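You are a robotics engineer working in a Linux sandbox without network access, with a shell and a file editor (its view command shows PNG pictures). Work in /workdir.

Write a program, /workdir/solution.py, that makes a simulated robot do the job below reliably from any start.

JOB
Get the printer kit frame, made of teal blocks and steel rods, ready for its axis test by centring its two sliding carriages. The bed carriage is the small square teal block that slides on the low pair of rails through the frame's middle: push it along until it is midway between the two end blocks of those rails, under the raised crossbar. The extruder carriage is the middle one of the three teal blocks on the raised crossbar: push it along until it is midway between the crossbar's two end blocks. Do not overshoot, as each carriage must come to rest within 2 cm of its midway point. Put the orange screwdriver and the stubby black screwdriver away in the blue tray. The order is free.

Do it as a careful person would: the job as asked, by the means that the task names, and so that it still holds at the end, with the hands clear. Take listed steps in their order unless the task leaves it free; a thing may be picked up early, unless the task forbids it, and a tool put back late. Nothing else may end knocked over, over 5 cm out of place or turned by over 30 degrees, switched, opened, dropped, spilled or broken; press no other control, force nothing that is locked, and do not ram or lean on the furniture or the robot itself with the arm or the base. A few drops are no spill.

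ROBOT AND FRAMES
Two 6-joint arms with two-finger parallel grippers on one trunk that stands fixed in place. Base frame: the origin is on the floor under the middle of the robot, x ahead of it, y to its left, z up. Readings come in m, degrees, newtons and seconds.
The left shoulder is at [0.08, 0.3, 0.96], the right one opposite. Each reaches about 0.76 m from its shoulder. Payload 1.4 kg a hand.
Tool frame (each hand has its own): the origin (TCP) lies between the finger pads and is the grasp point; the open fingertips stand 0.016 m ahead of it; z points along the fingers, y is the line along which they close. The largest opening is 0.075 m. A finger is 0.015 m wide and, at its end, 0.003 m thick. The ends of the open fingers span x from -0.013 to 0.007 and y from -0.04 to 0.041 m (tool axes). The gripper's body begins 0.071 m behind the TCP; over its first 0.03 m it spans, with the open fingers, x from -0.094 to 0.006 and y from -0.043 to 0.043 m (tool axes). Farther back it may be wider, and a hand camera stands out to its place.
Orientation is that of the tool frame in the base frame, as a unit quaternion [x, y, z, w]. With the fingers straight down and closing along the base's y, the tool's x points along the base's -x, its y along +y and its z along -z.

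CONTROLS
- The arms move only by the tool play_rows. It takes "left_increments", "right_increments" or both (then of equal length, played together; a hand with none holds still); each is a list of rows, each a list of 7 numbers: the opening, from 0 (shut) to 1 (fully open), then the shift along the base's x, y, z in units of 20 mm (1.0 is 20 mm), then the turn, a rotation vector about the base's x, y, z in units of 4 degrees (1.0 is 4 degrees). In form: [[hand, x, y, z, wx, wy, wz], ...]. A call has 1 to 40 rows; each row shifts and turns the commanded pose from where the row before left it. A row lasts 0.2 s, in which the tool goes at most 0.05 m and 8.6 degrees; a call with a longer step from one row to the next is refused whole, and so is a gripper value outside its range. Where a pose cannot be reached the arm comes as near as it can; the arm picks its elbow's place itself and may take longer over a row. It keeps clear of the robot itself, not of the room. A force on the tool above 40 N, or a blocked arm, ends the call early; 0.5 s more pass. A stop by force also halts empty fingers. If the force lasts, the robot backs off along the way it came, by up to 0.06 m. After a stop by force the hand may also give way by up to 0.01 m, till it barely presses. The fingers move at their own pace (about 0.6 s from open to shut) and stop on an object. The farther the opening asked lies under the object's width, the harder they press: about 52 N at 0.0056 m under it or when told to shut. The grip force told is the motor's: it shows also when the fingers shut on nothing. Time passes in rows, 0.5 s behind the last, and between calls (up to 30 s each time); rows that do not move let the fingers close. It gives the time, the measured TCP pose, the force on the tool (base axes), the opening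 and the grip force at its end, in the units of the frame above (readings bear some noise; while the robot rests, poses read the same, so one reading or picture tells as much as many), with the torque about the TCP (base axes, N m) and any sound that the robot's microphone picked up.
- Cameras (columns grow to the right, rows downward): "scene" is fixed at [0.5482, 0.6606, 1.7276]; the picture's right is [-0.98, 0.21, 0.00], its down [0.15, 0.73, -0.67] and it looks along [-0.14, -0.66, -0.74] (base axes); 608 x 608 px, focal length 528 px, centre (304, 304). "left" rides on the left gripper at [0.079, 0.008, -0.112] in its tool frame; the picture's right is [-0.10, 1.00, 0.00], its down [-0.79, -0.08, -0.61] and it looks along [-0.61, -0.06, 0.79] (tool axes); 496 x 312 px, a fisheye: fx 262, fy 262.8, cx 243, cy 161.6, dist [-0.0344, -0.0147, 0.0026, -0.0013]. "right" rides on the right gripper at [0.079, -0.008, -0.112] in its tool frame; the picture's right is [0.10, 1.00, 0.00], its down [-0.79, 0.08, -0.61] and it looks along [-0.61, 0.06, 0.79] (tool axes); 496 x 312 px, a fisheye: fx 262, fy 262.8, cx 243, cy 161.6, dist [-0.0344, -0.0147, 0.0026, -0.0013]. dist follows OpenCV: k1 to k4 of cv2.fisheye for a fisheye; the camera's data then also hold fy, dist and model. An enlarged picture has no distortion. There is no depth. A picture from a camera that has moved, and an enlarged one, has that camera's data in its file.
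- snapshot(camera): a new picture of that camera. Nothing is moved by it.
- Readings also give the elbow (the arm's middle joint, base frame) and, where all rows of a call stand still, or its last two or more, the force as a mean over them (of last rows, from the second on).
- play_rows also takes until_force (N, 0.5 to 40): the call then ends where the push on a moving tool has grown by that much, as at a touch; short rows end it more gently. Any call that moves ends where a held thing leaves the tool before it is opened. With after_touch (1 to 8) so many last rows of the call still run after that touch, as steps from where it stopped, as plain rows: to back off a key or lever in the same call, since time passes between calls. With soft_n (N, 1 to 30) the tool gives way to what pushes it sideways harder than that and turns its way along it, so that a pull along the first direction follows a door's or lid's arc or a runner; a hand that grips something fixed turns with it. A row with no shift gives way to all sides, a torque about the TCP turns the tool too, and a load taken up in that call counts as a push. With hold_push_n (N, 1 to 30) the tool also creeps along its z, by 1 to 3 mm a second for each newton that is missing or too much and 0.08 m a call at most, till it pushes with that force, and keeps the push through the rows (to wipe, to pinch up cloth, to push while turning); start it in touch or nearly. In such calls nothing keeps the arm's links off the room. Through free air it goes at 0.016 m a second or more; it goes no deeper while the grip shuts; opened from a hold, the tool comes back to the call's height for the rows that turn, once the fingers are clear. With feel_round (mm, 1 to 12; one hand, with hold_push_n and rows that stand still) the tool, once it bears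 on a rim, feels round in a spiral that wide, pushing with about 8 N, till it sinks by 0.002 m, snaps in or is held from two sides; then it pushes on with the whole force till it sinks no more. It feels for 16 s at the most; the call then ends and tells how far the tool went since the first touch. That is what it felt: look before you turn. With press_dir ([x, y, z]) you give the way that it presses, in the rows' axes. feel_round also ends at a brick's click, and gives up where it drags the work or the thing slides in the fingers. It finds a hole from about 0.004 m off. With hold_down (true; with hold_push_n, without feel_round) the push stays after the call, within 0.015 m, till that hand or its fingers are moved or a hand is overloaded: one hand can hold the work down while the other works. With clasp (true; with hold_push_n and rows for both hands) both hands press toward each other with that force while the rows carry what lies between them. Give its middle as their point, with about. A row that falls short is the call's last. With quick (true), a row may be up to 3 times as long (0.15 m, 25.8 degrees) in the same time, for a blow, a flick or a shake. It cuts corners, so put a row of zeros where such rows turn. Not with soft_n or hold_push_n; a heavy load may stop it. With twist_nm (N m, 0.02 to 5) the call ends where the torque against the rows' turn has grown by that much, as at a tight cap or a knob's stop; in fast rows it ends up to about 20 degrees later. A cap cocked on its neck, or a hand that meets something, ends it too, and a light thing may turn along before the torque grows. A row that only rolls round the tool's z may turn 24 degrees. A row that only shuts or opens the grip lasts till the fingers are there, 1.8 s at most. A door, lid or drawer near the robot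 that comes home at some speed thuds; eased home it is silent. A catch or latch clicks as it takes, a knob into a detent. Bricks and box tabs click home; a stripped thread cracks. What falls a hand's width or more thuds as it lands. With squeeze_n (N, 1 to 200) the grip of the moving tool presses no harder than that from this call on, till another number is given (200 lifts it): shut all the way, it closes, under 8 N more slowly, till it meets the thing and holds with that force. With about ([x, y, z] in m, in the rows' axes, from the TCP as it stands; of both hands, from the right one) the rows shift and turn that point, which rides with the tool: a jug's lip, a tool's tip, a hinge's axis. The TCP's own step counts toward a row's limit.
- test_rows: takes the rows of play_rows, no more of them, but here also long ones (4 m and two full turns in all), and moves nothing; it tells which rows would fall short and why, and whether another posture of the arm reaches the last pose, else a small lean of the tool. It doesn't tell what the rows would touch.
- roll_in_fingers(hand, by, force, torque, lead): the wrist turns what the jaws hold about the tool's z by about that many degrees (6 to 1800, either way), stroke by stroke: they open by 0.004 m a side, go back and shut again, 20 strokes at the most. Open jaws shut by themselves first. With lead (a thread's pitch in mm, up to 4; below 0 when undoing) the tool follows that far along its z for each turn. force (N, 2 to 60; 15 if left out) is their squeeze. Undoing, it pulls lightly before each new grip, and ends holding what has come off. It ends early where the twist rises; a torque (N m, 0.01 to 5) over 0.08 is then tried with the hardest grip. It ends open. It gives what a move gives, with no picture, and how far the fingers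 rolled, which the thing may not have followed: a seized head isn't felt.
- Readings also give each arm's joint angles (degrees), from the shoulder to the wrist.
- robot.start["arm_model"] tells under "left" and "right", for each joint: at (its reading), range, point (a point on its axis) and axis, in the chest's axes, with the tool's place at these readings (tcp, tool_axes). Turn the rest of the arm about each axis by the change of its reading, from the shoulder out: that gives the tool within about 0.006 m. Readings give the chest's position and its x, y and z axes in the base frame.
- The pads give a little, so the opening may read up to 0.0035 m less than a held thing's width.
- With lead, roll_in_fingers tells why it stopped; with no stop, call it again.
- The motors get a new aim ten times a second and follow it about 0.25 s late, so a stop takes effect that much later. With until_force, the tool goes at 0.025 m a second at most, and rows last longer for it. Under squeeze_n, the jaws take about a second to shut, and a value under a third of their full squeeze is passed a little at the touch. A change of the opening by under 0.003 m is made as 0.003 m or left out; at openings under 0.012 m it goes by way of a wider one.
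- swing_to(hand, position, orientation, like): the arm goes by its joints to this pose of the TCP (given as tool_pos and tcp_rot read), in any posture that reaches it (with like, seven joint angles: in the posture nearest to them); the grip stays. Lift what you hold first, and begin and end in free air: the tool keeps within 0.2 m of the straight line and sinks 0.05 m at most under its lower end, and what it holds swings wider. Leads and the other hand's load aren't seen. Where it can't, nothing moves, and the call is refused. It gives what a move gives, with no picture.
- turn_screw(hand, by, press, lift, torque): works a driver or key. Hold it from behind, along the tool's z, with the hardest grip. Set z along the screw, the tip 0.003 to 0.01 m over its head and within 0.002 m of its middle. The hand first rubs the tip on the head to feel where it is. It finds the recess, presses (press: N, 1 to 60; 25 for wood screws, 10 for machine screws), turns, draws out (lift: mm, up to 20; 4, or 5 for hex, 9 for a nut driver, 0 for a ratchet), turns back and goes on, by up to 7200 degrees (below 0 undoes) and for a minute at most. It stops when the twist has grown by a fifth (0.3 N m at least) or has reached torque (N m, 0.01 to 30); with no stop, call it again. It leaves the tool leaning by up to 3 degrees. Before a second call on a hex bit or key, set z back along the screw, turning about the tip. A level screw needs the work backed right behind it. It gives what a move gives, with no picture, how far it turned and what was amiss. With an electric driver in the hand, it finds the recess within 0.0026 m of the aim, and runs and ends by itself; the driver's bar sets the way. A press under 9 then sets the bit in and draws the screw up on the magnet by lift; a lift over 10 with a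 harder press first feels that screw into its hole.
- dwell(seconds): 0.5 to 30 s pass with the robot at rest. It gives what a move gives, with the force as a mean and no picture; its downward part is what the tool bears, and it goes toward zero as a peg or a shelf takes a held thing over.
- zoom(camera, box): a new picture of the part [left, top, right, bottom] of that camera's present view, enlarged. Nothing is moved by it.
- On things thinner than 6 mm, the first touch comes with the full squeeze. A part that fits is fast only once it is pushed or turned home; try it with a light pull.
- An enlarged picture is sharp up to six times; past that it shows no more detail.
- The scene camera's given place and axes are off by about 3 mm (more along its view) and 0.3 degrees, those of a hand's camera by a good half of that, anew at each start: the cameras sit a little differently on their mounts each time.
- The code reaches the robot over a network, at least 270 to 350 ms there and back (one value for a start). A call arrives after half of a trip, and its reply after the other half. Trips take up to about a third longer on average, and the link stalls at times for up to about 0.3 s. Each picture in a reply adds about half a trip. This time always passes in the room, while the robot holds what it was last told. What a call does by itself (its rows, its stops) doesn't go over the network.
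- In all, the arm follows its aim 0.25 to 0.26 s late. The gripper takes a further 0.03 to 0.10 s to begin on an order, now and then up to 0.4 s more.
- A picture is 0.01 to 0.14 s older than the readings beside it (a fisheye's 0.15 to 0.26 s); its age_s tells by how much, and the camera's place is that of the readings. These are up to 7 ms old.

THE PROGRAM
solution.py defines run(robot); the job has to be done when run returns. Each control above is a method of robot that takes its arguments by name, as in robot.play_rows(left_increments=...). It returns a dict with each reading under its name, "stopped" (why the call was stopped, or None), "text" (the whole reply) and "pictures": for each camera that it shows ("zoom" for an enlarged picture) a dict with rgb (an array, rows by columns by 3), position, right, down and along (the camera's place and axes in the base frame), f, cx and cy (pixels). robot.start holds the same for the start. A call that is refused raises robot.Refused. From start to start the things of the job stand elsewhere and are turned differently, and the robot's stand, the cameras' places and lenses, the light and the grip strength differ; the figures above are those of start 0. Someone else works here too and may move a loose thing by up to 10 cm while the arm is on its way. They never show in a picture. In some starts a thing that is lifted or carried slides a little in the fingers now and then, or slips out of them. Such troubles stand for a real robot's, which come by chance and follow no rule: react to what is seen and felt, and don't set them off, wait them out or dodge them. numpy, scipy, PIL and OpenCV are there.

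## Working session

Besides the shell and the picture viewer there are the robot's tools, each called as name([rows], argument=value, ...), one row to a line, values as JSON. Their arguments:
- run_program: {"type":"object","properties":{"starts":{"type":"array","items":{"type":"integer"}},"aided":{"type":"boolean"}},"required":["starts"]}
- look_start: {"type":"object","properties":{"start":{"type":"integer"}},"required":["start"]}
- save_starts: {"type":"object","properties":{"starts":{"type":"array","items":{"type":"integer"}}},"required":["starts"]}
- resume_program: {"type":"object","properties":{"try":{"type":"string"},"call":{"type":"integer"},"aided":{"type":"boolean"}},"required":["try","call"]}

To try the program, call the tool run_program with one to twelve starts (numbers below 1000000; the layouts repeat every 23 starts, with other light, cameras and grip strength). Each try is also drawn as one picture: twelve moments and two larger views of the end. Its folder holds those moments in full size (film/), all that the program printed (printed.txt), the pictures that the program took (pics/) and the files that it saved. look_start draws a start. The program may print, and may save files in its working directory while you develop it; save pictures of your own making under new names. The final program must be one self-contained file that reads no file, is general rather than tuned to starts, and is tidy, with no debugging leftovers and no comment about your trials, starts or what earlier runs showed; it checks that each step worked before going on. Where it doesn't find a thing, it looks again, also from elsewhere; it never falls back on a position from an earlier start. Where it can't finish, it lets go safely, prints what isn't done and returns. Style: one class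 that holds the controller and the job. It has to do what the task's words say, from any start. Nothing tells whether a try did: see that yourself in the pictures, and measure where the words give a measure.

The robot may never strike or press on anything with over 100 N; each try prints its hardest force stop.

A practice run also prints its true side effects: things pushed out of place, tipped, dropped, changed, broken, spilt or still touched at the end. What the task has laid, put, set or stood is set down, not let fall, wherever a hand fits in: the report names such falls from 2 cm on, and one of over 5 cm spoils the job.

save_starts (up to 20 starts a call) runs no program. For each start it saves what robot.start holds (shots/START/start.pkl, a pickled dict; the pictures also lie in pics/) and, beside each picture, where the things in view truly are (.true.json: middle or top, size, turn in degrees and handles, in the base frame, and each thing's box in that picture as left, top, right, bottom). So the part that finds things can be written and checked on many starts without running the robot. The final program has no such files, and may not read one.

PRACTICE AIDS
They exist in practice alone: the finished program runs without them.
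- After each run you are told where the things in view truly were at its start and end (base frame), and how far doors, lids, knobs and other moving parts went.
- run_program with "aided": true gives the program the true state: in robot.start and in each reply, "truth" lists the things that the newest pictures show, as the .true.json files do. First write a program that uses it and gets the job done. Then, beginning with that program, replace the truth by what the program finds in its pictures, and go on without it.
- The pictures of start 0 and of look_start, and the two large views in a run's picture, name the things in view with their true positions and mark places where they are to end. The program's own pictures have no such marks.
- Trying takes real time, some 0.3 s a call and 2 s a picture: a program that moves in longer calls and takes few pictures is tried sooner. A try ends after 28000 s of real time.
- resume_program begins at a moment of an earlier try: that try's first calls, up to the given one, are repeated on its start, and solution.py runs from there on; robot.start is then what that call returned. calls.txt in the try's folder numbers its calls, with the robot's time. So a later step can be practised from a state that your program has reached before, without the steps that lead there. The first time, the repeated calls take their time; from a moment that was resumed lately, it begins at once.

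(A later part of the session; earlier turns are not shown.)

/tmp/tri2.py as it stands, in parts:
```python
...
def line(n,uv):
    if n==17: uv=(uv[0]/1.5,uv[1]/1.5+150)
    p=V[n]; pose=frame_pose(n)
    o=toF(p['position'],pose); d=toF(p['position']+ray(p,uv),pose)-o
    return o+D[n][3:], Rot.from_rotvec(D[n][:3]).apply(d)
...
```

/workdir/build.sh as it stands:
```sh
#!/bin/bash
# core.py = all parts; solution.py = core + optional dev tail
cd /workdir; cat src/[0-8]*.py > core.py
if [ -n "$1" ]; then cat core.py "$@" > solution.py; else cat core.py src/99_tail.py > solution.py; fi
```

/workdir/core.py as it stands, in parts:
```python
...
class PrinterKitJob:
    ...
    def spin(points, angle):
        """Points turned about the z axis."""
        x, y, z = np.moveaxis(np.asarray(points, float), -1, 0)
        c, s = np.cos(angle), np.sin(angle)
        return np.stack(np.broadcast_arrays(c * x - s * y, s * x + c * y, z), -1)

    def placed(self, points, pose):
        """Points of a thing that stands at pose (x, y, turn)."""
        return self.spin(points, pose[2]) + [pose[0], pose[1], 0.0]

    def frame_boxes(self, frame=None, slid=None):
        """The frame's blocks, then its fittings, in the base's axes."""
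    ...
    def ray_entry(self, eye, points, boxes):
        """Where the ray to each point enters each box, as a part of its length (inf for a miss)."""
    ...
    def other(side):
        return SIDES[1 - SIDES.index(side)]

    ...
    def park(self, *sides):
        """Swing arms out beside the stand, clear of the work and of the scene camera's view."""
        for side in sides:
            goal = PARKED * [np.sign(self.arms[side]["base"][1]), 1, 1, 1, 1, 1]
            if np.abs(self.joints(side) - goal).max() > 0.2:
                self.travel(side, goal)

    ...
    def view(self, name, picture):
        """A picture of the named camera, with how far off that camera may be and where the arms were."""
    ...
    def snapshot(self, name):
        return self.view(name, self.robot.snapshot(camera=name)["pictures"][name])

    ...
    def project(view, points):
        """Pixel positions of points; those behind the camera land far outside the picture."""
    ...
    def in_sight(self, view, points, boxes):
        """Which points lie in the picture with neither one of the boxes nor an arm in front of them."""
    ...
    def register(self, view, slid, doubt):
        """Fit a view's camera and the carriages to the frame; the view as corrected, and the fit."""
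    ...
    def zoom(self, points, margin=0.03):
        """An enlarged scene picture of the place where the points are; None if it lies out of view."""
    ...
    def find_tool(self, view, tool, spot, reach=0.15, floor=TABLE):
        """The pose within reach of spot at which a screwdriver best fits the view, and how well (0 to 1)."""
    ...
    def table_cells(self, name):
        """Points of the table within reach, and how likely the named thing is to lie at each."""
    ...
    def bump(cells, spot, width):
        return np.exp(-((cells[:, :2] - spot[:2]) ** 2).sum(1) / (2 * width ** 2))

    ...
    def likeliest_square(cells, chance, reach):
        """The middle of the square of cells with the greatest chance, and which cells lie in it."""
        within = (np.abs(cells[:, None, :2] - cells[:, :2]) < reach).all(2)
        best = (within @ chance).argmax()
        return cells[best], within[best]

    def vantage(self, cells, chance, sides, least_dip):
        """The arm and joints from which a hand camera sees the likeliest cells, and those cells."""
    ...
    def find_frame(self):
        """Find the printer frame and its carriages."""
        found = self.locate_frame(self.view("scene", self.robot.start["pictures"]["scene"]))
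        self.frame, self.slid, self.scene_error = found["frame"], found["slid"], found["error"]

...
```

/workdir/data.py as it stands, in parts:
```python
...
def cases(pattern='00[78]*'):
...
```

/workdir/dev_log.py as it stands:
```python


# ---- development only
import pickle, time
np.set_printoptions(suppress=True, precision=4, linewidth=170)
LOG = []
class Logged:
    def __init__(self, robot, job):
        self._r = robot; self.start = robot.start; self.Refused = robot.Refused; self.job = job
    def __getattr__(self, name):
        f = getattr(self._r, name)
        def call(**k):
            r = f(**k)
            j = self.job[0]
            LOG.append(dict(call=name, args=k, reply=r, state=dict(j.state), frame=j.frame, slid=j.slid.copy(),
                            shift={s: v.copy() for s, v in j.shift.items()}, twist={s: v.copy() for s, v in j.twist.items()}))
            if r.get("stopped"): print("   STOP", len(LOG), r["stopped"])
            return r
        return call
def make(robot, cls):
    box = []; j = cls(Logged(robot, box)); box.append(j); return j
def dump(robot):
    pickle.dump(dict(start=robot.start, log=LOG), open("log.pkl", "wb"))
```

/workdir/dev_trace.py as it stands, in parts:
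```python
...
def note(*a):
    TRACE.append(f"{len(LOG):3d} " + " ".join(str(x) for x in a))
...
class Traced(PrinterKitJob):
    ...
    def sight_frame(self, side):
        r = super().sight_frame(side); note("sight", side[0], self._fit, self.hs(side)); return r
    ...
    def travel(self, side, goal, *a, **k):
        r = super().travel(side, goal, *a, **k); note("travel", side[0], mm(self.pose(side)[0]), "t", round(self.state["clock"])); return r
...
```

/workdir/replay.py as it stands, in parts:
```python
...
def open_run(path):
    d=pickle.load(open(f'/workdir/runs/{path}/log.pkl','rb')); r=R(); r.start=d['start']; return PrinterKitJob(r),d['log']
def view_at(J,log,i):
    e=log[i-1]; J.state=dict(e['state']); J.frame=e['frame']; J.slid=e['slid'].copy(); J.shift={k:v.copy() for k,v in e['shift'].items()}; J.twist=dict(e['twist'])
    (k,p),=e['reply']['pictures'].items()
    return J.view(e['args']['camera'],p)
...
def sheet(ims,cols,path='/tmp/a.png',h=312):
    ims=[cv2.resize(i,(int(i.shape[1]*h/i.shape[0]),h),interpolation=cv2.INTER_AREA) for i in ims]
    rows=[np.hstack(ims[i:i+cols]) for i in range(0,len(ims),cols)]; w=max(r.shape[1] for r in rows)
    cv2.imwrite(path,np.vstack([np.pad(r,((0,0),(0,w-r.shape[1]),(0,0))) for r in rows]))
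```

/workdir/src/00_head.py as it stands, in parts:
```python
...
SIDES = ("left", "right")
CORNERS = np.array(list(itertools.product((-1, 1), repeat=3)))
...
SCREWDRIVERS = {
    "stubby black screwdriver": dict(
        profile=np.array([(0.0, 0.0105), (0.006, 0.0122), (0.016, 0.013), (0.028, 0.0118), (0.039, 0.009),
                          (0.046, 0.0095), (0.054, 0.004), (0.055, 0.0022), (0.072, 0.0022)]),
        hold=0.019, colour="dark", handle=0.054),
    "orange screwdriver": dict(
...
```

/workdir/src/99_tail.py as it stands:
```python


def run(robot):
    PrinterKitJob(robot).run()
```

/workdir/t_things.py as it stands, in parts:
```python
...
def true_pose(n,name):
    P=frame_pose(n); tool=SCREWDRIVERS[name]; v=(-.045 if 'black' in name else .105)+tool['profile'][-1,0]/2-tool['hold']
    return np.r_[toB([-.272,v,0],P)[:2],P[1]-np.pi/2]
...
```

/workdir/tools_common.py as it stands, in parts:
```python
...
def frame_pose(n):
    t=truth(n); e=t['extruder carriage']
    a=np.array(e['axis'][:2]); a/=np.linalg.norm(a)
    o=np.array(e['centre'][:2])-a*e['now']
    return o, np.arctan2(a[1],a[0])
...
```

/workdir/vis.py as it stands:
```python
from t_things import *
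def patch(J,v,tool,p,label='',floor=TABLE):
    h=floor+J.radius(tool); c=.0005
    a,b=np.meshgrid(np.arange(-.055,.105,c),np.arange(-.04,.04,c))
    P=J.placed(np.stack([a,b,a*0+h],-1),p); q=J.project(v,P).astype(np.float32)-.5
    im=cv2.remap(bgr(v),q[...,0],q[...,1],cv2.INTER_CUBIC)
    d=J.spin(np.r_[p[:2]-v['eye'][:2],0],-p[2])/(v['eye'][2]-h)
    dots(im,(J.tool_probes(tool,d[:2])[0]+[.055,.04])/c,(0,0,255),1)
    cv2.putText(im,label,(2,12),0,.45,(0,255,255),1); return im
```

View /tmp/b.png

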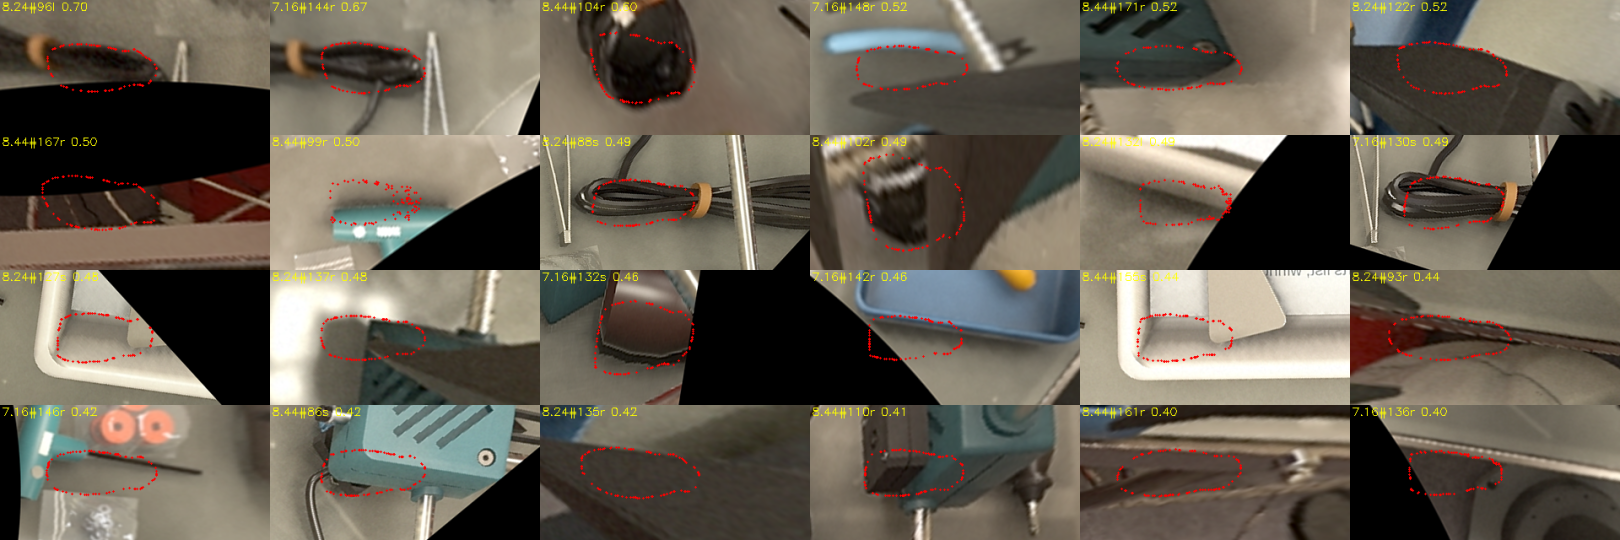

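View /tmp/a.png

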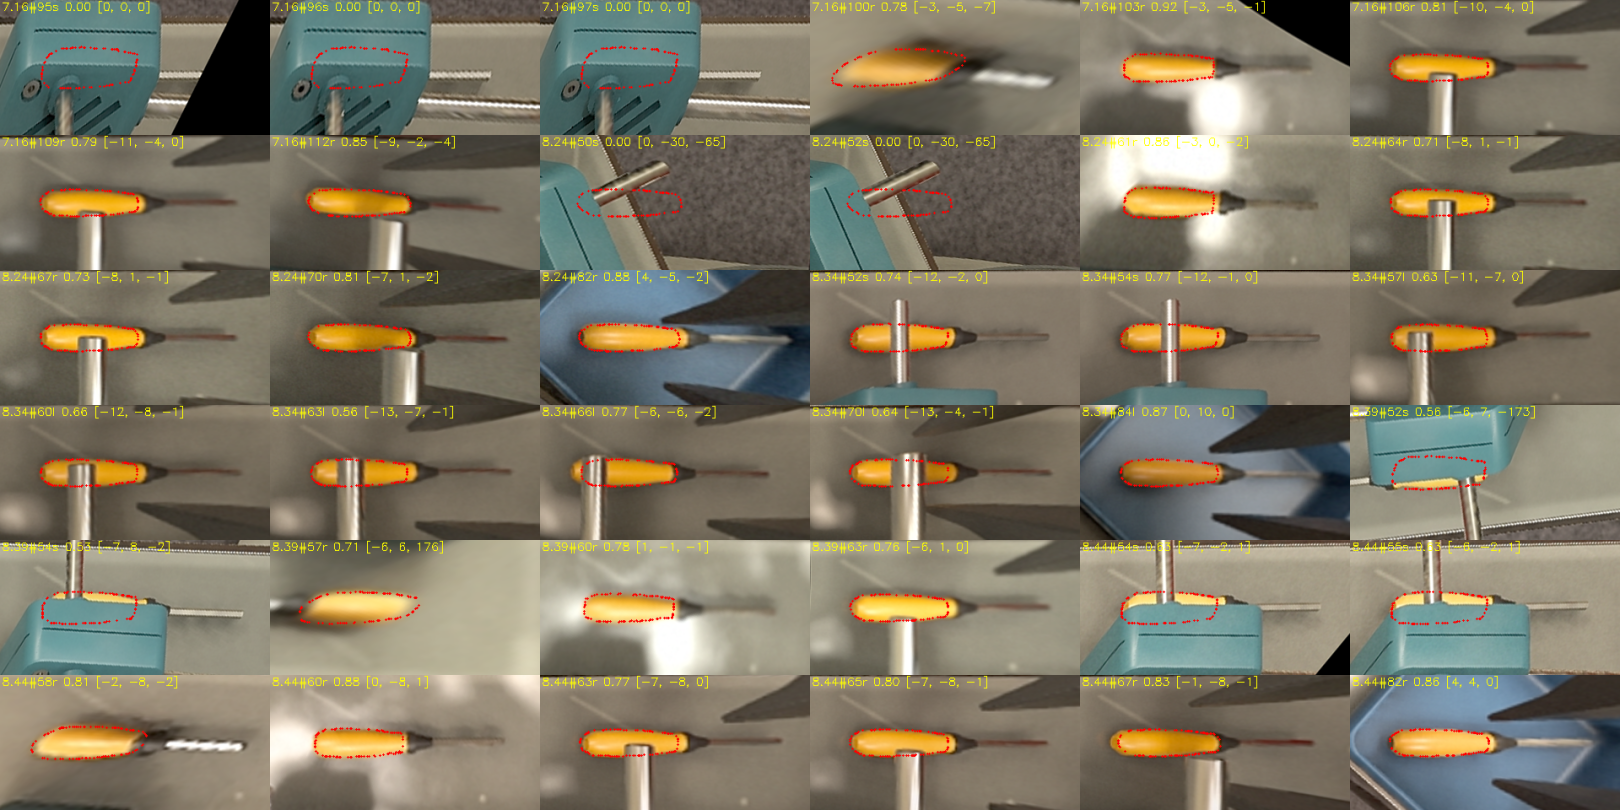

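```bash
cd /workdir && cat > dev_collect.py <<'E'

class Collect(Traced):
    def keep(self, view, spot):
        LOG[-1].setdefault("finds", []).append(("none", spot, 0.14, None, 0, {x: view[x] for x in ("eye", "axes", "arms")}))
    def run(self):
        self.random = np.random.default_rng(int(self.robot.start["pictures"]["scene"]["rgb"].sum()))
        self.find_frame(); self.park(*SIDES)
        cells, chance = self.table_cells("orange screwdriver"); c = chance.copy()
        whole = self.snapshot("scene"); c *= self.in_sight(whole, cells, self.frame_boxes())
        for _ in range(6):
            spot, square = self.likeliest_square(cells, c, 0.12); self.keep(self.zoom(cells[square], 0.05), spot); c[square] *= 0.02
        black = self.placed(np.array([-0.272, -0.045, 0.75]), self.frame); orange = self.placed(np.array([-0.272, 0.12, 0.75]), self.frame)
        spots = [black + np.r_[self.random.normal(0, 0.04, 2), 0] for _ in range(12)] + [orange + np.r_[self.random.normal(0, 0.04, 2), 0] for _ in range(3)]
        rest = cells[self.random.choice(len(cells), 11, p=chance / chance.sum())]
        spots += list(rest[np.argsort(rest[:, 1])])
        for spot in spots:
            try:
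                side, joints, seen = self.vantage(cells, self.bump(cells, spot, 0.03) + 1e-9, SIDES, 55)
                self.park(self.other(side)); self.travel(side, joints); self.keep(self.sight_frame(side), spot)
            except Unfinished as e: note(e)
        self.park(*SIDES)
Traced = Collect
E
./build.sh dev_log.py dev_trace.py dev_collect.py
```

```text
(no output)
```

run_program(starts=[46,48,52,53,55,58,67,72], aided=true)

```text
start 46: the program ran to its end; ended at 149 s after 65 calls; force stops 0; side effects: none; picture: runs/009_start46/film.png
truly, at the start (base frame, m): black stubby screwdriver middle [0.544, -0.148, 0.753], turned -45.0 degrees; finished parts tray middle [0.26, 0.175, 0.754], turned -148.0 degrees; orange screwdriver middle [0.438, -0.042, 0.748], turned -45.0 degrees; bed carriage middle [0.667, 0.118, 0.824], slid to -0.075 (shut -0.125, open 0.12); extruder carriage middle [0.775, 0.147, 1.031], slid to 0.1 (shut -0.085, open 0.115); teal hex driver middle [0.356, 0.366, 0.747], turned -122.0 degrees; spare nut bag middle [0.335, 0.332, 0.749], turned -45.0 degrees; steel nut bag middle [0.466, 0.25, 0.752], turned -45.0 degrees; inner tension screw middle [0.527, 0.232, 0.821], turned to 0.0 degrees (shut 0.0, open 1080.0); outer tension screw middle [0.539, 0.245, 0.821], turned to 0.0 degrees (shut 0.0, open 1080.0); inner tension plunger middle [0.532, 0.227, 0.821], slid to 0.0 (shut 0.0, open 0.002); outer tension plunger middle [0.544, 0.24, 0.821], slid to 0.0 (shut 0.0, open 0.002); orange pulley bag middle [0.377, 0.403, 0.751], turned -44.0 degrees; short black screw middle [0.377, 0.181, 0.744], turned 123.0 degrees; long screw bag middle [0.48, 0.407, 0.75], turned -45.0 degrees; filament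 offcut middle [0.569, 0.35, 0.741], turned -45.0 degrees
truly, at the end (base frame, m): black stubby screwdriver middle [0.544, -0.148, 0.753], turned -45.0 degrees; finished parts tray middle [0.26, 0.175, 0.754], turned -148.0 degrees; orange screwdriver middle [0.438, -0.042, 0.748], turned -45.0 degrees; bed carriage middle [0.667, 0.118, 0.824], slid to -0.075 (shut -0.125, open 0.12); extruder carriage middle [0.775, 0.147, 1.031], slid to 0.1 (shut -0.085, open 0.115); guide book cover middle [0.346, 0.625, 0.767], turned to -0.0 degrees (shut 0.0, open 175.0); print spatula middle [0.34, 0.534, 0.776], turned -155.0 degrees; white tool tray middle [0.359, 0.649, 0.767], turned -52.0 degrees; orange pulley bag middle [0.377, 0.403, 0.751], turned -44.0 degrees; spare nut bag middle [0.335, 0.332, 0.749], turned -45.0 degrees; teal hex driver middle [0.356, 0.366, 0.747], turned -122.0 degrees
truly, parts that move: bed carriage slides from -125 (shut) to 120 (open) mm: -75 at the start, -75 to -75 on the way, -75 at the end; extruder carriage slides from -85 (shut) to 115 (open) mm: 100 at the start, 100 to 100 on the way, 100 at the end; inner tension screw turns from 0 (shut) to 1080 (open) degrees: 0 at the start, 0 to 0 on the way, 0 at the end; outer tension screw turns from 0 (shut) to 1080 (open) degrees: 0 at the start, 0 to 0 on the way, 0 at the end; inner tension plunger slides from 0 (shut) to 2 (open) mm: 0 at the start, 0 to 0 on the way, 0 at the end; outer tension plunger slides from 0 (shut) to 2 (open) mm: 0 at the start, 0 to 0 on the way, 0 at the end; guide book cover turns from 0 (shut) to 175 (open) degrees: -0 at the start, -0 to -0 on the way, -0 at the end; feed key slides from 0 (shut) to 2 (open) mm: -0 at the start, -0 to -0 on the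 way, -0 at the end

start 48: the program ran to its end; ended at 146 s after 64 calls; force stops 0; side effects: none; picture: runs/009_start48/film.png
truly, at the start (base frame, m): black stubby screwdriver middle [0.23, -0.539, 0.753], turned -90.0 degrees; finished parts tray middle [0.265, 0.02, 0.754], turned 54.0 degrees; orange screwdriver middle [0.23, -0.389, 0.748], turned -90.0 degrees; bed carriage middle [0.505, -0.439, 0.824], slid to -0.075 (shut -0.125, open 0.12); extruder carriage middle [0.602, -0.494, 1.031], slid to 0.1 (shut -0.085, open 0.115); gantry motor lead middle [0.336, -0.479, 0.867]; tape lock middle [0.265, -0.821, 0.754], slid to 0.0 (shut 0.0, open 0.007); plate cleaner spray trigger middle [0.65, 0.36, 0.92], turned to -0.0 degrees (shut 0.0, open 20.0); gantry cable bundle middle [0.389, -0.507, 0.75], turned -94.0 degrees; tape measure middle [0.261, -0.854, 0.754], turned -162.0 degrees; large hex key middle [0.427, -0.638, 0.743], turned -70.0 degrees; tape hook middle [0.255, -0.876, 0.754], slid to -0.0 (shut 0.0, open 0.5); plate cleaner spray middle [0.68, 0.365, 0.852], turned 10.0 degrees; guide book cover middle [0.637, 0.148, 0.767], turned to -0.0 degrees (shut 0.0, open 175.0); long screw tray middle [0.625, 0.46, 0.75], turned -86.0 degrees; assembly guide book middle [0.637, 0.148, 0.755], turned -97.0 degrees
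truly, at the end (base frame, m): black stubby screwdriver middle [0.23, -0.539, 0.753], turned -90.0 degrees; finished parts tray middle [0.265, 0.02, 0.754], turned 54.0 degrees; orange screwdriver middle [0.23, -0.389, 0.748], turned -90.0 degrees; bed carriage middle [0.505, -0.439, 0.824], slid to -0.075 (shut -0.125, open 0.12); extruder carriage middle [0.602, -0.494, 1.031], slid to 0.1 (shut -0.085, open 0.115); gantry motor lead middle [0.336, -0.479, 0.867]; gantry cable bundle middle [0.389, -0.507, 0.75], turned -94.0 degrees; tape measure middle [0.261, -0.854, 0.754], turned -162.0 degrees; maroon nut driver middle [0.4, -0.772, 0.758], turned -46.0 degrees; large hex key middle [0.427, -0.638, 0.743], turned -70.0 degrees; cross gantry middle [0.492, -0.507, 1.029], slid to -0.0006 (shut -0.1, open 0.1)
truly, parts that move: bed carriage slides from -125 (shut) to 120 (open) mm: -75 at the start, -75 to -75 on the way, -75 at the end; extruder carriage slides from -85 (shut) to 115 (open) mm: 100 at the start, 100 to 100 on the way, 100 at the end; tape lock slides from 0 (shut) to 7 (open) mm: 0 at the start, 0 to 0 on the way, 0 at the end; plate cleaner spray trigger turns from 0 (shut) to 20 (open) degrees: -0 at the start, -0 to -0 on the way, -0 at the end; tape hook slides from 0 (shut) to 500 (open) mm: -0 at the start, -0 to -0 on the way, -0 at the end; guide book cover turns from 0 (shut) to 175 (open) degrees: -0 at the start, -0 to -0 on the way, -0 at the end; feed key slides from 0 (shut) to 2 (open) mm: -0 at the start, -0 to -0 on the way, -0 at the end; heat key slides from 0 (shut) to 2 (open) mm: -0 at the start, -0 to -0 on the way, -0 at the end

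start 52: the program ran to its end; ended at 168 s after 68 calls; force stops 0; side effects: none; picture: runs/009_start52/film.png
truly, at the start (base frame, m): black stubby screwdriver middle [0.544, -0.006, 0.753], turned -45.0 degrees; finished parts tray middle [0.252, 0.395, 0.754], turned 150.0 degrees; orange screwdriver middle [0.438, 0.1, 0.748], turned -45.0 degrees; bed carriage middle [0.667, 0.259, 0.824], slid to -0.075 (shut -0.125, open 0.12); extruder carriage middle [0.775, 0.288, 1.031], slid to 0.1 (shut -0.085, open 0.115); short black screw middle [0.377, 0.323, 0.744], turned 123.0 degrees; steel nut bag middle [0.466, 0.392, 0.752], turned -45.0 degrees; pliers handle middle [0.556, 0.269, 0.745], turned to -0.0 degrees (shut 0.0, open 24.0); teal hex driver middle [0.356, 0.507, 0.747], turned -122.0 degrees; blue pliers middle [0.581, 0.298, 0.745], turned -45.0 degrees; spare nut bag middle [0.335, 0.473, 0.749], turned -45.0 degrees; gantry motor lead middle [0.576, 0.112, 0.867]; bed motor lead middle [0.615, 0.409, 0.75]; orange pulley bag middle [0.377, 0.545, 0.751], turned -44.0 degrees; filament offcut middle [0.569, 0.491, 0.741], turned -45.0 degrees; long screw bag middle [0.48, 0.549, 0.75], turned -45.0 degrees
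truly, at the end (base frame, m): black stubby screwdriver middle [0.544, -0.006, 0.753], turned -45.0 degrees; finished parts tray middle [0.252, 0.395, 0.754], turned 150.0 degrees; orange screwdriver middle [0.438, 0.1, 0.748], turned -45.0 degrees; bed carriage middle [0.667, 0.259, 0.824], slid to -0.075 (shut -0.125, open 0.12); extruder carriage middle [0.775, 0.288, 1.031], slid to 0.1 (shut -0.085, open 0.115); spare nut bag middle [0.335, 0.473, 0.749], turned -45.0 degrees; orange pulley bag middle [0.377, 0.545, 0.751], turned -44.0 degrees; print spatula middle [0.34, 0.675, 0.776], turned -155.0 degrees; teal hex driver middle [0.356, 0.507, 0.747], turned -122.0 degrees; guide book cover middle [0.346, 0.767, 0.767], turned to -0.0 degrees (shut 0.0, open 175.0); white tool tray middle [0.359, 0.791, 0.767], turned -52.0 degrees; short black screw middle [0.377, 0.323, 0.744], turned 123.0 degrees; teal screwdriver middle [0.406, 0.746, 0.781], turned -168.0 degrees; long screw bag middle [0.48, 0.549, 0.75], turned -45.0 degrees
truly, parts that move: bed carriage slides from -125 (shut) to 120 (open) mm: -75 at the start, -75 to -75 on the way, -75 at the end; extruder carriage slides from -85 (shut) to 115 (open) mm: 100 at the start, 100 to 100 on the way, 100 at the end; pliers handle turns from 0 (shut) to 24 (open) degrees: -0 at the start, -0 to -0 on the way, -0 at the end; guide book cover turns from 0 (shut) to 175 (open) degrees: -0 at the start, -0 to -0 on the way, -0 at the end; tape lock slides from 0 (shut) to 7 (open) mm: 0 at the start, 0 to 0 on the way, 0 at the end; feed key slides from 0 (shut) to 2 (open) mm: -0 at the start, -0 to -0 on the way, -0 at the end; tape hook slides from 0 (shut) to 500 (open) mm: -0 at the start, -0 to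 -0 on the way, -0 at the end; heat key slides from 0 (shut) to 2 (open) mm: -0 at the start, -0 to -0 on the way, -0 at the end

start 53: the program ran to its end; ended at 142 s after 64 calls; force stops 0; side effects: none; picture: runs/009_start53/film.png
truly, at the start (base frame, m): black stubby screwdriver middle [0.28, -0.589, 0.753], turned -90.0 degrees; finished parts tray middle [0.298, -0.049, 0.754], turned 109.0 degrees; orange screwdriver middle [0.28, -0.439, 0.748], turned -90.0 degrees; bed carriage middle [0.555, -0.489, 0.824], slid to -0.075 (shut -0.125, open 0.12); extruder carriage middle [0.652, -0.544, 1.031], slid to 0.1 (shut -0.085, open 0.115); gantry motor lead middle [0.386, -0.529, 0.867]; gantry cable bundle middle [0.439, -0.557, 0.75], turned -94.0 degrees; sponge middle [0.565, 0.515, 0.756]; plate cleaner spray trigger middle [0.7, 0.31, 0.92], turned to -0.0 degrees (shut 0.0, open 20.0); tape lock middle [0.315, -0.871, 0.754], slid to 0.0 (shut 0.0, open 0.007); maroon nut driver middle [0.45, -0.822, 0.758], turned -46.0 degrees; long screw tray middle [0.675, 0.41, 0.75], turned -86.0 degrees; large hex key middle [0.477, -0.688, 0.743], turned -70.0 degrees; tape measure middle [0.311, -0.904, 0.754], turned -162.0 degrees; plate cleaner spray middle [0.73, 0.315, 0.852], turned 10.0 degrees; lift cable bundle middle [0.503, -0.561, 0.75], turned -1.0 degrees
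truly, at the end (base frame, m): black stubby screwdriver middle [0.28, -0.589, 0.753], turned -90.0 degrees; finished parts tray middle [0.298, -0.049, 0.754], turned 109.0 degrees; orange screwdriver middle [0.28, -0.439, 0.748], turned -90.0 degrees; bed carriage middle [0.555, -0.489, 0.824], slid to -0.075 (shut -0.125, open 0.12); extruder carriage middle [0.652, -0.544, 1.031], slid to 0.1 (shut -0.085, open 0.115); gantry motor lead middle [0.386, -0.529, 0.867]; gantry cable bundle middle [0.439, -0.557, 0.75], turned -94.0 degrees
truly, parts that move: bed carriage slides from -125 (shut) to 120 (open) mm: -75 at the start, -75 to -75 on the way, -75 at the end; extruder carriage slides from -85 (shut) to 115 (open) mm: 100 at the start, 100 to 100 on the way, 100 at the end; plate cleaner spray trigger turns from 0 (shut) to 20 (open) degrees: -0 at the start, -0 to -0 on the way, -0 at the end; tape lock slides from 0 (shut) to 7 (open) mm: 0 at the start, 0 to 0 on the way, 0 at the end; tape hook slides from 0 (shut) to 500 (open) mm: -0 at the start, -0 to -0 on the way, -0 at the end; cross gantry slides from -100 (shut) to 100 (open) mm: -0.6 at the start, -0.6 to -0.6 on the way, -0.6 at the end; pliers handle turns from 0 (shut) to 24 (open) degrees: -0 at the start, -0 to -0 on the way, -0 at the end; feed key slides from 0 (shut) to 2 (open) mm: -0 at the start, -0 to -0 on the way, -0 at the end

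start 55: the program ran to its end; ended at 167 s after 66 calls; force stops 0; side effects: none; picture: runs/009_start55/film.png
truly, at the start (base frame, m): black stubby screwdriver middle [0.28, -0.539, 0.753], turned -90.0 degrees; finished parts tray middle [0.338, -0.076, 0.754], turned 118.0 degrees; orange screwdriver middle [0.28, -0.389, 0.748], turned -90.0 degrees; bed carriage middle [0.555, -0.439, 0.824], slid to -0.075 (shut -0.125, open 0.12); extruder carriage middle [0.652, -0.494, 1.031], slid to 0.1 (shut -0.085, open 0.115); gantry motor lead middle [0.386, -0.479, 0.867]; tape lock middle [0.315, -0.821, 0.754], slid to 0.0 (shut 0.0, open 0.007); tape measure middle [0.311, -0.854, 0.754], turned -162.0 degrees; tape hook middle [0.305, -0.876, 0.754], slid to -0.0 (shut 0.0, open 0.5); maroon nut driver middle [0.45, -0.772, 0.758], turned -46.0 degrees; gantry cable bundle middle [0.439, -0.507, 0.75], turned -94.0 degrees; plate cleaner spray trigger middle [0.7, 0.36, 0.92], turned to -0.0 degrees (shut 0.0, open 20.0); large hex key middle [0.477, -0.638, 0.743], turned -70.0 degrees; sponge middle [0.565, 0.565, 0.756]; feed key middle [0.332, -0.921, 0.771], slid to -0.0 (shut 0.0, open 0.002); guide book cover middle [0.687, 0.148, 0.767], turned to -0.0 degrees (shut 0.0, open 175.0)
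truly, at the end (base frame, m): black stubby screwdriver middle [0.28, -0.539, 0.753], turned -90.0 degrees; finished parts tray middle [0.338, -0.076, 0.754], turned 118.0 degrees; orange screwdriver middle [0.28, -0.389, 0.748], turned -90.0 degrees; bed carriage middle [0.555, -0.439, 0.824], slid to -0.075 (shut -0.125, open 0.12); extruder carriage middle [0.652, -0.494, 1.031], slid to 0.1 (shut -0.085, open 0.115); gantry motor lead middle [0.386, -0.479, 0.867]; tape measure middle [0.311, -0.854, 0.754], turned -162.0 degrees; gantry cable bundle middle [0.439, -0.507, 0.75], turned -94.0 degrees
truly, parts that move: bed carriage slides from -125 (shut) to 120 (open) mm: -75 at the start, -75 to -75 on the way, -75 at the end; extruder carriage slides from -85 (shut) to 115 (open) mm: 100 at the start, 100 to 100 on the way, 100 at the end; tape lock slides from 0 (shut) to 7 (open) mm: 0 at the start, 0 to 0 on the way, 0 at the end; tape hook slides from 0 (shut) to 500 (open) mm: -0 at the start, -0 to -0 on the way, -0 at the end; plate cleaner spray trigger turns from 0 (shut) to 20 (open) degrees: -0 at the start, -0 to -0 on the way, -0 at the end; feed key slides from 0 (shut) to 2 (open) mm: -0 at the start, -0 to -0 on the way, -0 at the end; guide book cover turns from 0 (shut) to 175 (open) degrees: -0 at the start, -0 to -0 on the way, -0 at the end; heat key slides from 0 (shut) to 2 (open) mm: -0 at the start, -0 to -0 on the way, -0 at the end

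start 58: the program ran to its end; ended at 155 s after 65 calls; force stops 0; side effects: none; picture: runs/009_start58/film.png
truly, at the start (base frame, m): black stubby screwdriver middle [0.544, -0.218, 0.753], turned -45.0 degrees; finished parts tray middle [0.303, 0.054, 0.754], turned 142.0 degrees; orange screwdriver middle [0.438, -0.113, 0.748], turned -45.0 degrees; bed carriage middle [0.667, 0.047, 0.824], slid to -0.075 (shut -0.125, open 0.12); extruder carriage middle [0.775, 0.076, 1.031], slid to 0.1 (shut -0.085, open 0.115); teal hex driver middle [0.356, 0.295, 0.747], turned -122.0 degrees; orange pulley bag middle [0.377, 0.333, 0.751], turned -44.0 degrees; spare nut bag middle [0.335, 0.261, 0.749], turned -45.0 degrees; long screw bag middle [0.48, 0.337, 0.75], turned -45.0 degrees; steel nut bag middle [0.466, 0.18, 0.752], turned -45.0 degrees; inner tension screw middle [0.527, 0.161, 0.821], turned to 0.0 degrees (shut 0.0, open 1080.0); print spatula middle [0.34, 0.463, 0.776], turned -155.0 degrees; inner tension plunger middle [0.532, 0.156, 0.821], slid to 0.0 (shut 0.0, open 0.002); long black screw middle [0.553, 0.363, 0.743], turned -46.0 degrees; motor screw bag middle [0.54, 0.423, 0.75], turned -45.0 degrees; filament offcut middle [0.569, 0.279, 0.741], turned -45.0 degrees
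truly, at the end (base frame, m): black stubby screwdriver middle [0.544, -0.218, 0.753], turned -45.0 degrees; finished parts tray middle [0.303, 0.054, 0.754], turned 142.0 degrees; orange screwdriver middle [0.438, -0.113, 0.748], turned -45.0 degrees; bed carriage middle [0.667, 0.047, 0.824], slid to -0.075 (shut -0.125, open 0.12); extruder carriage middle [0.775, 0.076, 1.031], slid to 0.1 (shut -0.085, open 0.115); plate cleaner spray middle [0.223, 0.739, 0.852], turned 55.0 degrees; sponge middle [-0.035, 0.764, 0.756]; long screw tray middle [0.117, 0.767, 0.75], turned -41.0 degrees; felt glue dauber middle [0.074, 0.838, 0.774], turned -45.0 degrees; guide book cover middle [0.346, 0.555, 0.767], turned to -0.0 degrees (shut 0.0, open 175.0); assembly guide book middle [0.346, 0.555, 0.755], turned -52.0 degrees; white tool tray middle [0.359, 0.579, 0.767], turned -52.0 degrees; print spatula middle [0.34, 0.463, 0.776], turned -155.0 degrees; bed glue tin middle [0.004, 0.88, 0.747], turned -45.0 degrees; teal screwdriver middle [0.406, 0.534, 0.781], turned -168.0 degrees; orange pulley bag middle [0.377, 0.333, 0.751], turned -44.0 degrees
truly, parts that move: bed carriage slides from -125 (shut) to 120 (open) mm: -75 at the start, -75 to -75 on the way, -75 at the end; extruder carriage slides from -85 (shut) to 115 (open) mm: 100 at the start, 100 to 100 on the way, 100 at the end; inner tension screw turns from 0 (shut) to 1080 (open) degrees: 0 at the start, 0 to 0 on the way, 0 at the end; inner tension plunger slides from 0 (shut) to 2 (open) mm: 0 at the start, 0 to 0 on the way, 0 at the end; guide book cover turns from 0 (shut) to 175 (open) degrees: -0 at the start, -0 to -0 on the way, -0 at the end; tape lock slides from 0 (shut) to 7 (open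) mm: 0 at the start, 0 to 0 on the way, 0 at the end; pliers handle turns from 0 (shut) to 24 (open) degrees: -0 at the start, -0 to -0 on the way, -0 at the end; plate cleaner spray trigger turns from 0 (shut) to 20 (open) degrees: -0 at the start, -0 to -0 on the way, -0 at the end

start 67: the program ran to its end; ended at 136 s after 64 calls; force stops 0; side effects: none; picture: runs/009_start67/film.png
truly, at the start (base frame, m): black stubby screwdriver middle [0.33, -0.539, 0.753], turned -90.0 degrees; finished parts tray middle [0.342, 0.017, 0.754], turned 91.0 degrees; orange screwdriver middle [0.33, -0.389, 0.748], turned -90.0 degrees; bed carriage middle [0.605, -0.439, 0.824], slid to -0.075 (shut -0.125, open 0.12); extruder carriage middle [0.702, -0.494, 1.031], slid to 0.1 (shut -0.085, open 0.115); gantry motor lead middle [0.436, -0.479, 0.867]; tape measure middle [0.361, -0.854, 0.754], turned -162.0 degrees; tape hook middle [0.355, -0.876, 0.754], slid to -0.0 (shut 0.0, open 0.5); maroon nut driver middle [0.5, -0.772, 0.758], turned -46.0 degrees; gantry cable bundle middle [0.489, -0.507, 0.75], turned -94.0 degrees; plate cleaner spray trigger middle [0.75, 0.36, 0.92], turned to -0.0 degrees (shut 0.0, open 20.0); feed key middle [0.382, -0.921, 0.771], slid to -0.0 (shut 0.0, open 0.002); sponge middle [0.615, 0.565, 0.756]; large hex key middle [0.527, -0.638, 0.743], turned -70.0 degrees; heat key middle [0.405, -0.921, 0.771], slid to -0.0 (shut 0.0, open 0.002); printed wheel middle [0.408, -0.951, 0.875], turned -90.0 degrees
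truly, at the end (base frame, m): black stubby screwdriver middle [0.33, -0.539, 0.753], turned -90.0 degrees; finished parts tray middle [0.342, 0.017, 0.754], turned 91.0 degrees; orange screwdriver middle [0.33, -0.389, 0.748], turned -90.0 degrees; bed carriage middle [0.605, -0.439, 0.824], slid to -0.075 (shut -0.125, open 0.12); extruder carriage middle [0.702, -0.494, 1.031], slid to 0.1 (shut -0.085, open 0.115); gantry motor lead middle [0.436, -0.479, 0.867]; tape lock middle [0.365, -0.821, 0.754], slid to 0.0 (shut 0.0, open 0.007)
truly, parts that move: bed carriage slides from -125 (shut) to 120 (open) mm: -75 at the start, -75 to -75 on the way, -75 at the end; extruder carriage slides from -85 (shut) to 115 (open) mm: 100 at the start, 100 to 100 on the way, 100 at the end; tape hook slides from 0 (shut) to 500 (open) mm: -0 at the start, -0 to -0 on the way, -0 at the end; plate cleaner spray trigger turns from 0 (shut) to 20 (open) degrees: -0 at the start, -0 to -0 on the way, -0 at the end; feed key slides from 0 (shut) to 2 (open) mm: -0 at the start, -0 to -0 on the way, -0 at the end; heat key slides from 0 (shut) to 2 (open) mm: -0 at the start, -0 to -0 on the way, -0 at the end; print key slides from 0 (shut) to 2 (open) mm: -0 at the start, -0 to -0 on the way, -0 at the end; tape lock slides from 0 (shut) to 7 (open) mm: 0 at the start, 0 to 0 on the way, 0 at the end

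start 72: the program ran to its end; ended at 128 s after 63 calls; force stops 0; side effects: none; picture: runs/009_start72/film.png
truly, at the start (base frame, m): black stubby screwdriver middle [0.544, -0.218, 0.753], turned -45.0 degrees; finished parts tray middle [0.234, 0.186, 0.754], turned -119.0 degrees; orange screwdriver middle [0.438, -0.113, 0.748], turned -45.0 degrees; bed carriage middle [0.667, 0.047, 0.824], slid to -0.075 (shut -0.125, open 0.12); extruder carriage middle [0.775, 0.076, 1.031], slid to 0.1 (shut -0.085, open 0.115); teal hex driver middle [0.356, 0.295, 0.747], turned -122.0 degrees; orange pulley bag middle [0.377, 0.333, 0.751], turned -44.0 degrees; spare nut bag middle [0.335, 0.261, 0.749], turned -45.0 degrees; long screw bag middle [0.48, 0.337, 0.75], turned -45.0 degrees; steel nut bag middle [0.466, 0.18, 0.752], turned -45.0 degrees; inner tension screw middle [0.527, 0.161, 0.821], turned to 0.0 degrees (shut 0.0, open 1080.0); print spatula middle [0.34, 0.463, 0.776], turned -155.0 degrees; long black screw middle [0.553, 0.363, 0.743], turned -46.0 degrees; motor screw bag middle [0.54, 0.423, 0.75], turned -45.0 degrees; filament offcut middle [0.569, 0.279, 0.741], turned -45.0 degrees; short black screw middle [0.377, 0.111, 0.744], turned 123.0 degrees
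truly, at the end (base frame, m): black stubby screwdriver middle [0.544, -0.218, 0.753], turned -45.0 degrees; finished parts tray middle [0.234, 0.186, 0.754], turned -119.0 degrees; orange screwdriver middle [0.438, -0.113, 0.748], turned -45.0 degrees; bed carriage middle [0.667, 0.047, 0.824], slid to -0.075 (shut -0.125, open 0.12); extruder carriage middle [0.775, 0.076, 1.031], slid to 0.1 (shut -0.085, open 0.115); guide book cover middle [0.346, 0.555, 0.767], turned to -0.0 degrees (shut 0.0, open 175.0); white tool tray middle [0.359, 0.579, 0.767], turned -52.0 degrees; print spatula middle [0.34, 0.463, 0.776], turned -155.0 degrees; teal screwdriver middle [0.406, 0.534, 0.781], turned -168.0 degrees; orange pulley bag middle [0.377, 0.333, 0.751], turned -44.0 degrees
truly, parts that move: bed carriage slides from -125 (shut) to 120 (open) mm: -75 at the start, -75 to -75 on the way, -75 at the end; extruder carriage slides from -85 (shut) to 115 (open) mm: 100 at the start, 100 to 100 on the way, 100 at the end; inner tension screw turns from 0 (shut) to 1080 (open) degrees: 0 at the start, 0 to 0 on the way, 0 at the end; guide book cover turns from 0 (shut) to 175 (open) degrees: -0 at the start, -0 to -0 on the way, -0 at the end; tape lock slides from 0 (shut) to 7 (open) mm: 0 at the start, 0 to 0 on the way, 0 at the end; pliers handle turns from 0 (shut) to 24 (open) degrees: -0 at the start, -0 to -0 on the way, -0 at the end; feed key slides from 0 (shut) to 2 (open) mm: -0 at the start, -0 to -0 on the way, -0 at the end; heat key slides from 0 (shut) to 2 (open) mm: -0 at the start, -0 to -0 on the way, -0 at the end
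```

```bash
cd /workdir && cat > /tmp/hb.py <<'E'
import sys; sys.path.insert(0,'/workdir')
from data import *
R={}
for run,i,J,v,finds,poses in cases('009*'):
    n=int(run.split('start')[1])%23; o,y=frame_pose(n)
    for name,tool in SCREWDRIVERS.items():
        t=true_pose(n,name); F=toF([*t[:2],0],(o,y)); t=np.r_[J.placed(F,J.frame)[:2],J.frame[2]-np.pi/2]
        d=np.r_[t[:2],.75]-v['eye']; sl=J.spin(d/-d[2],-t[2])[:2]
        if np.linalg.norm(sl)>1.3 or not J.in_sight(v,np.array([[*t[:2],.76]]),J.frame_boxes())[0]: continue
        p,m=J.find_tool(v,tool,t,.015)
        if m<.6 or abs(err(p,t)[2])>8: continue
        R.setdefault((name,v['name']=='scene'),[]).append([*sl,*err(p,t)[:2]])
for k,r in R.items():
    r=np.array(r); A=np.vstack([np.c_[r[:,0],r[:,0]*0+1,r[:,0]*0],np.c_[r[:,1],r[:,0]*0,r[:,0]*0+1]]); b=np.r_[r[:,2],r[:,3]]
    x=np.linalg.lstsq(A,b,rcond=None)[0]; print(k,len(r),x,(A@x-b).std(),r[:,:2].std(0),r[:,:2].mean(0))
E
python3 /tmp/hb.py
```

```text
('orange screwdriver', False) 41 [-2.459 -1.923 -2.693] 2.2047288734554336 [0.405 0.352] [-0.217  0.72 ]
('stubby black screwdriver', False) 20 [-7.101  1.544 -2.53 ] 3.8210212327141737 [0.454 0.393] [0.394 0.615]
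('orange screwdriver', True) 8 [-11.555   1.595  -2.206] 0.9294482724685681 [0.217 0.171] [ 0.614 -0.299]
('stubby black screwdriver', True) 11 [-3.031 -4.985 -0.064] 1.4041567222909597 [0.258 0.178] [ 0.785 -0.201]
```

```bash
cd /workdir && python3 - <<'E'
import re
s=open('src/00_head.py').read().split('\n'); mode=None
for k,l in enumerate(s):
    if l.startswith('BLOCKS'): mode=.0034
    elif l.startswith('FITTINGS'): mode=.005
    elif l.startswith('])'): mode=None
    elif mode and l.strip().startswith('['):
        m=re.match(r'(\s*\[[^,]*, [^,]*, )([0-9.]+)(,.*)',l); d=.0034 if 'extruder' in l else mode
        s[k]=m.group(1)+'%.4f'%(float(m.group(2))+d)+m.group(3)
open('src/00_head.py','w').write('\n'.join(s))
E
./build.sh; cat > wire.py <<'E'
from data import *
def wire(J,v,scale=1.6):
    im=cv2.resize(bgr(v),None,fx=scale,fy=scale,interpolation=cv2.INTER_CUBIC)
    for b in J.frame_boxes()[14:]:
        C=CORNERS*b[3:6]; P=b[:3]+J.spin(C,b[6])
        for a in range(8):
            for c in range(a):
                if (C[a]!=C[c]).sum()==1:
                    L=np.linspace(P[a],P[c],40); q=J.project(v,L)*scale; ok=(np.abs(q)<3000).all(1)&(J.ray_entry(v['eye'],L,J.frame_boxes()[:14]).min(1)>.99)
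                    for k in range(39):
                        if ok[k] and ok[k+1]: cv2.line(im,tuple(q[k].astype(int).tolist()),tuple(q[k+1].astype(int).tolist()),(0,255,0),1)
    return im
if __name__=='__main__':
    ims=[]
    for a in sys.argv[1:]:
        run,i=a.split('#'); J,log=open_run(run); v=view_at(J,log,int(i)); v,f=J.register(v,J.slid,.003); ims.append(wire(J,v))
    sheet(ims,2,h=499)
E
python3 wire.py 008_start44#60 008_start44#67 008_start44#91 008_start44#118
```

```text
(no output)
```

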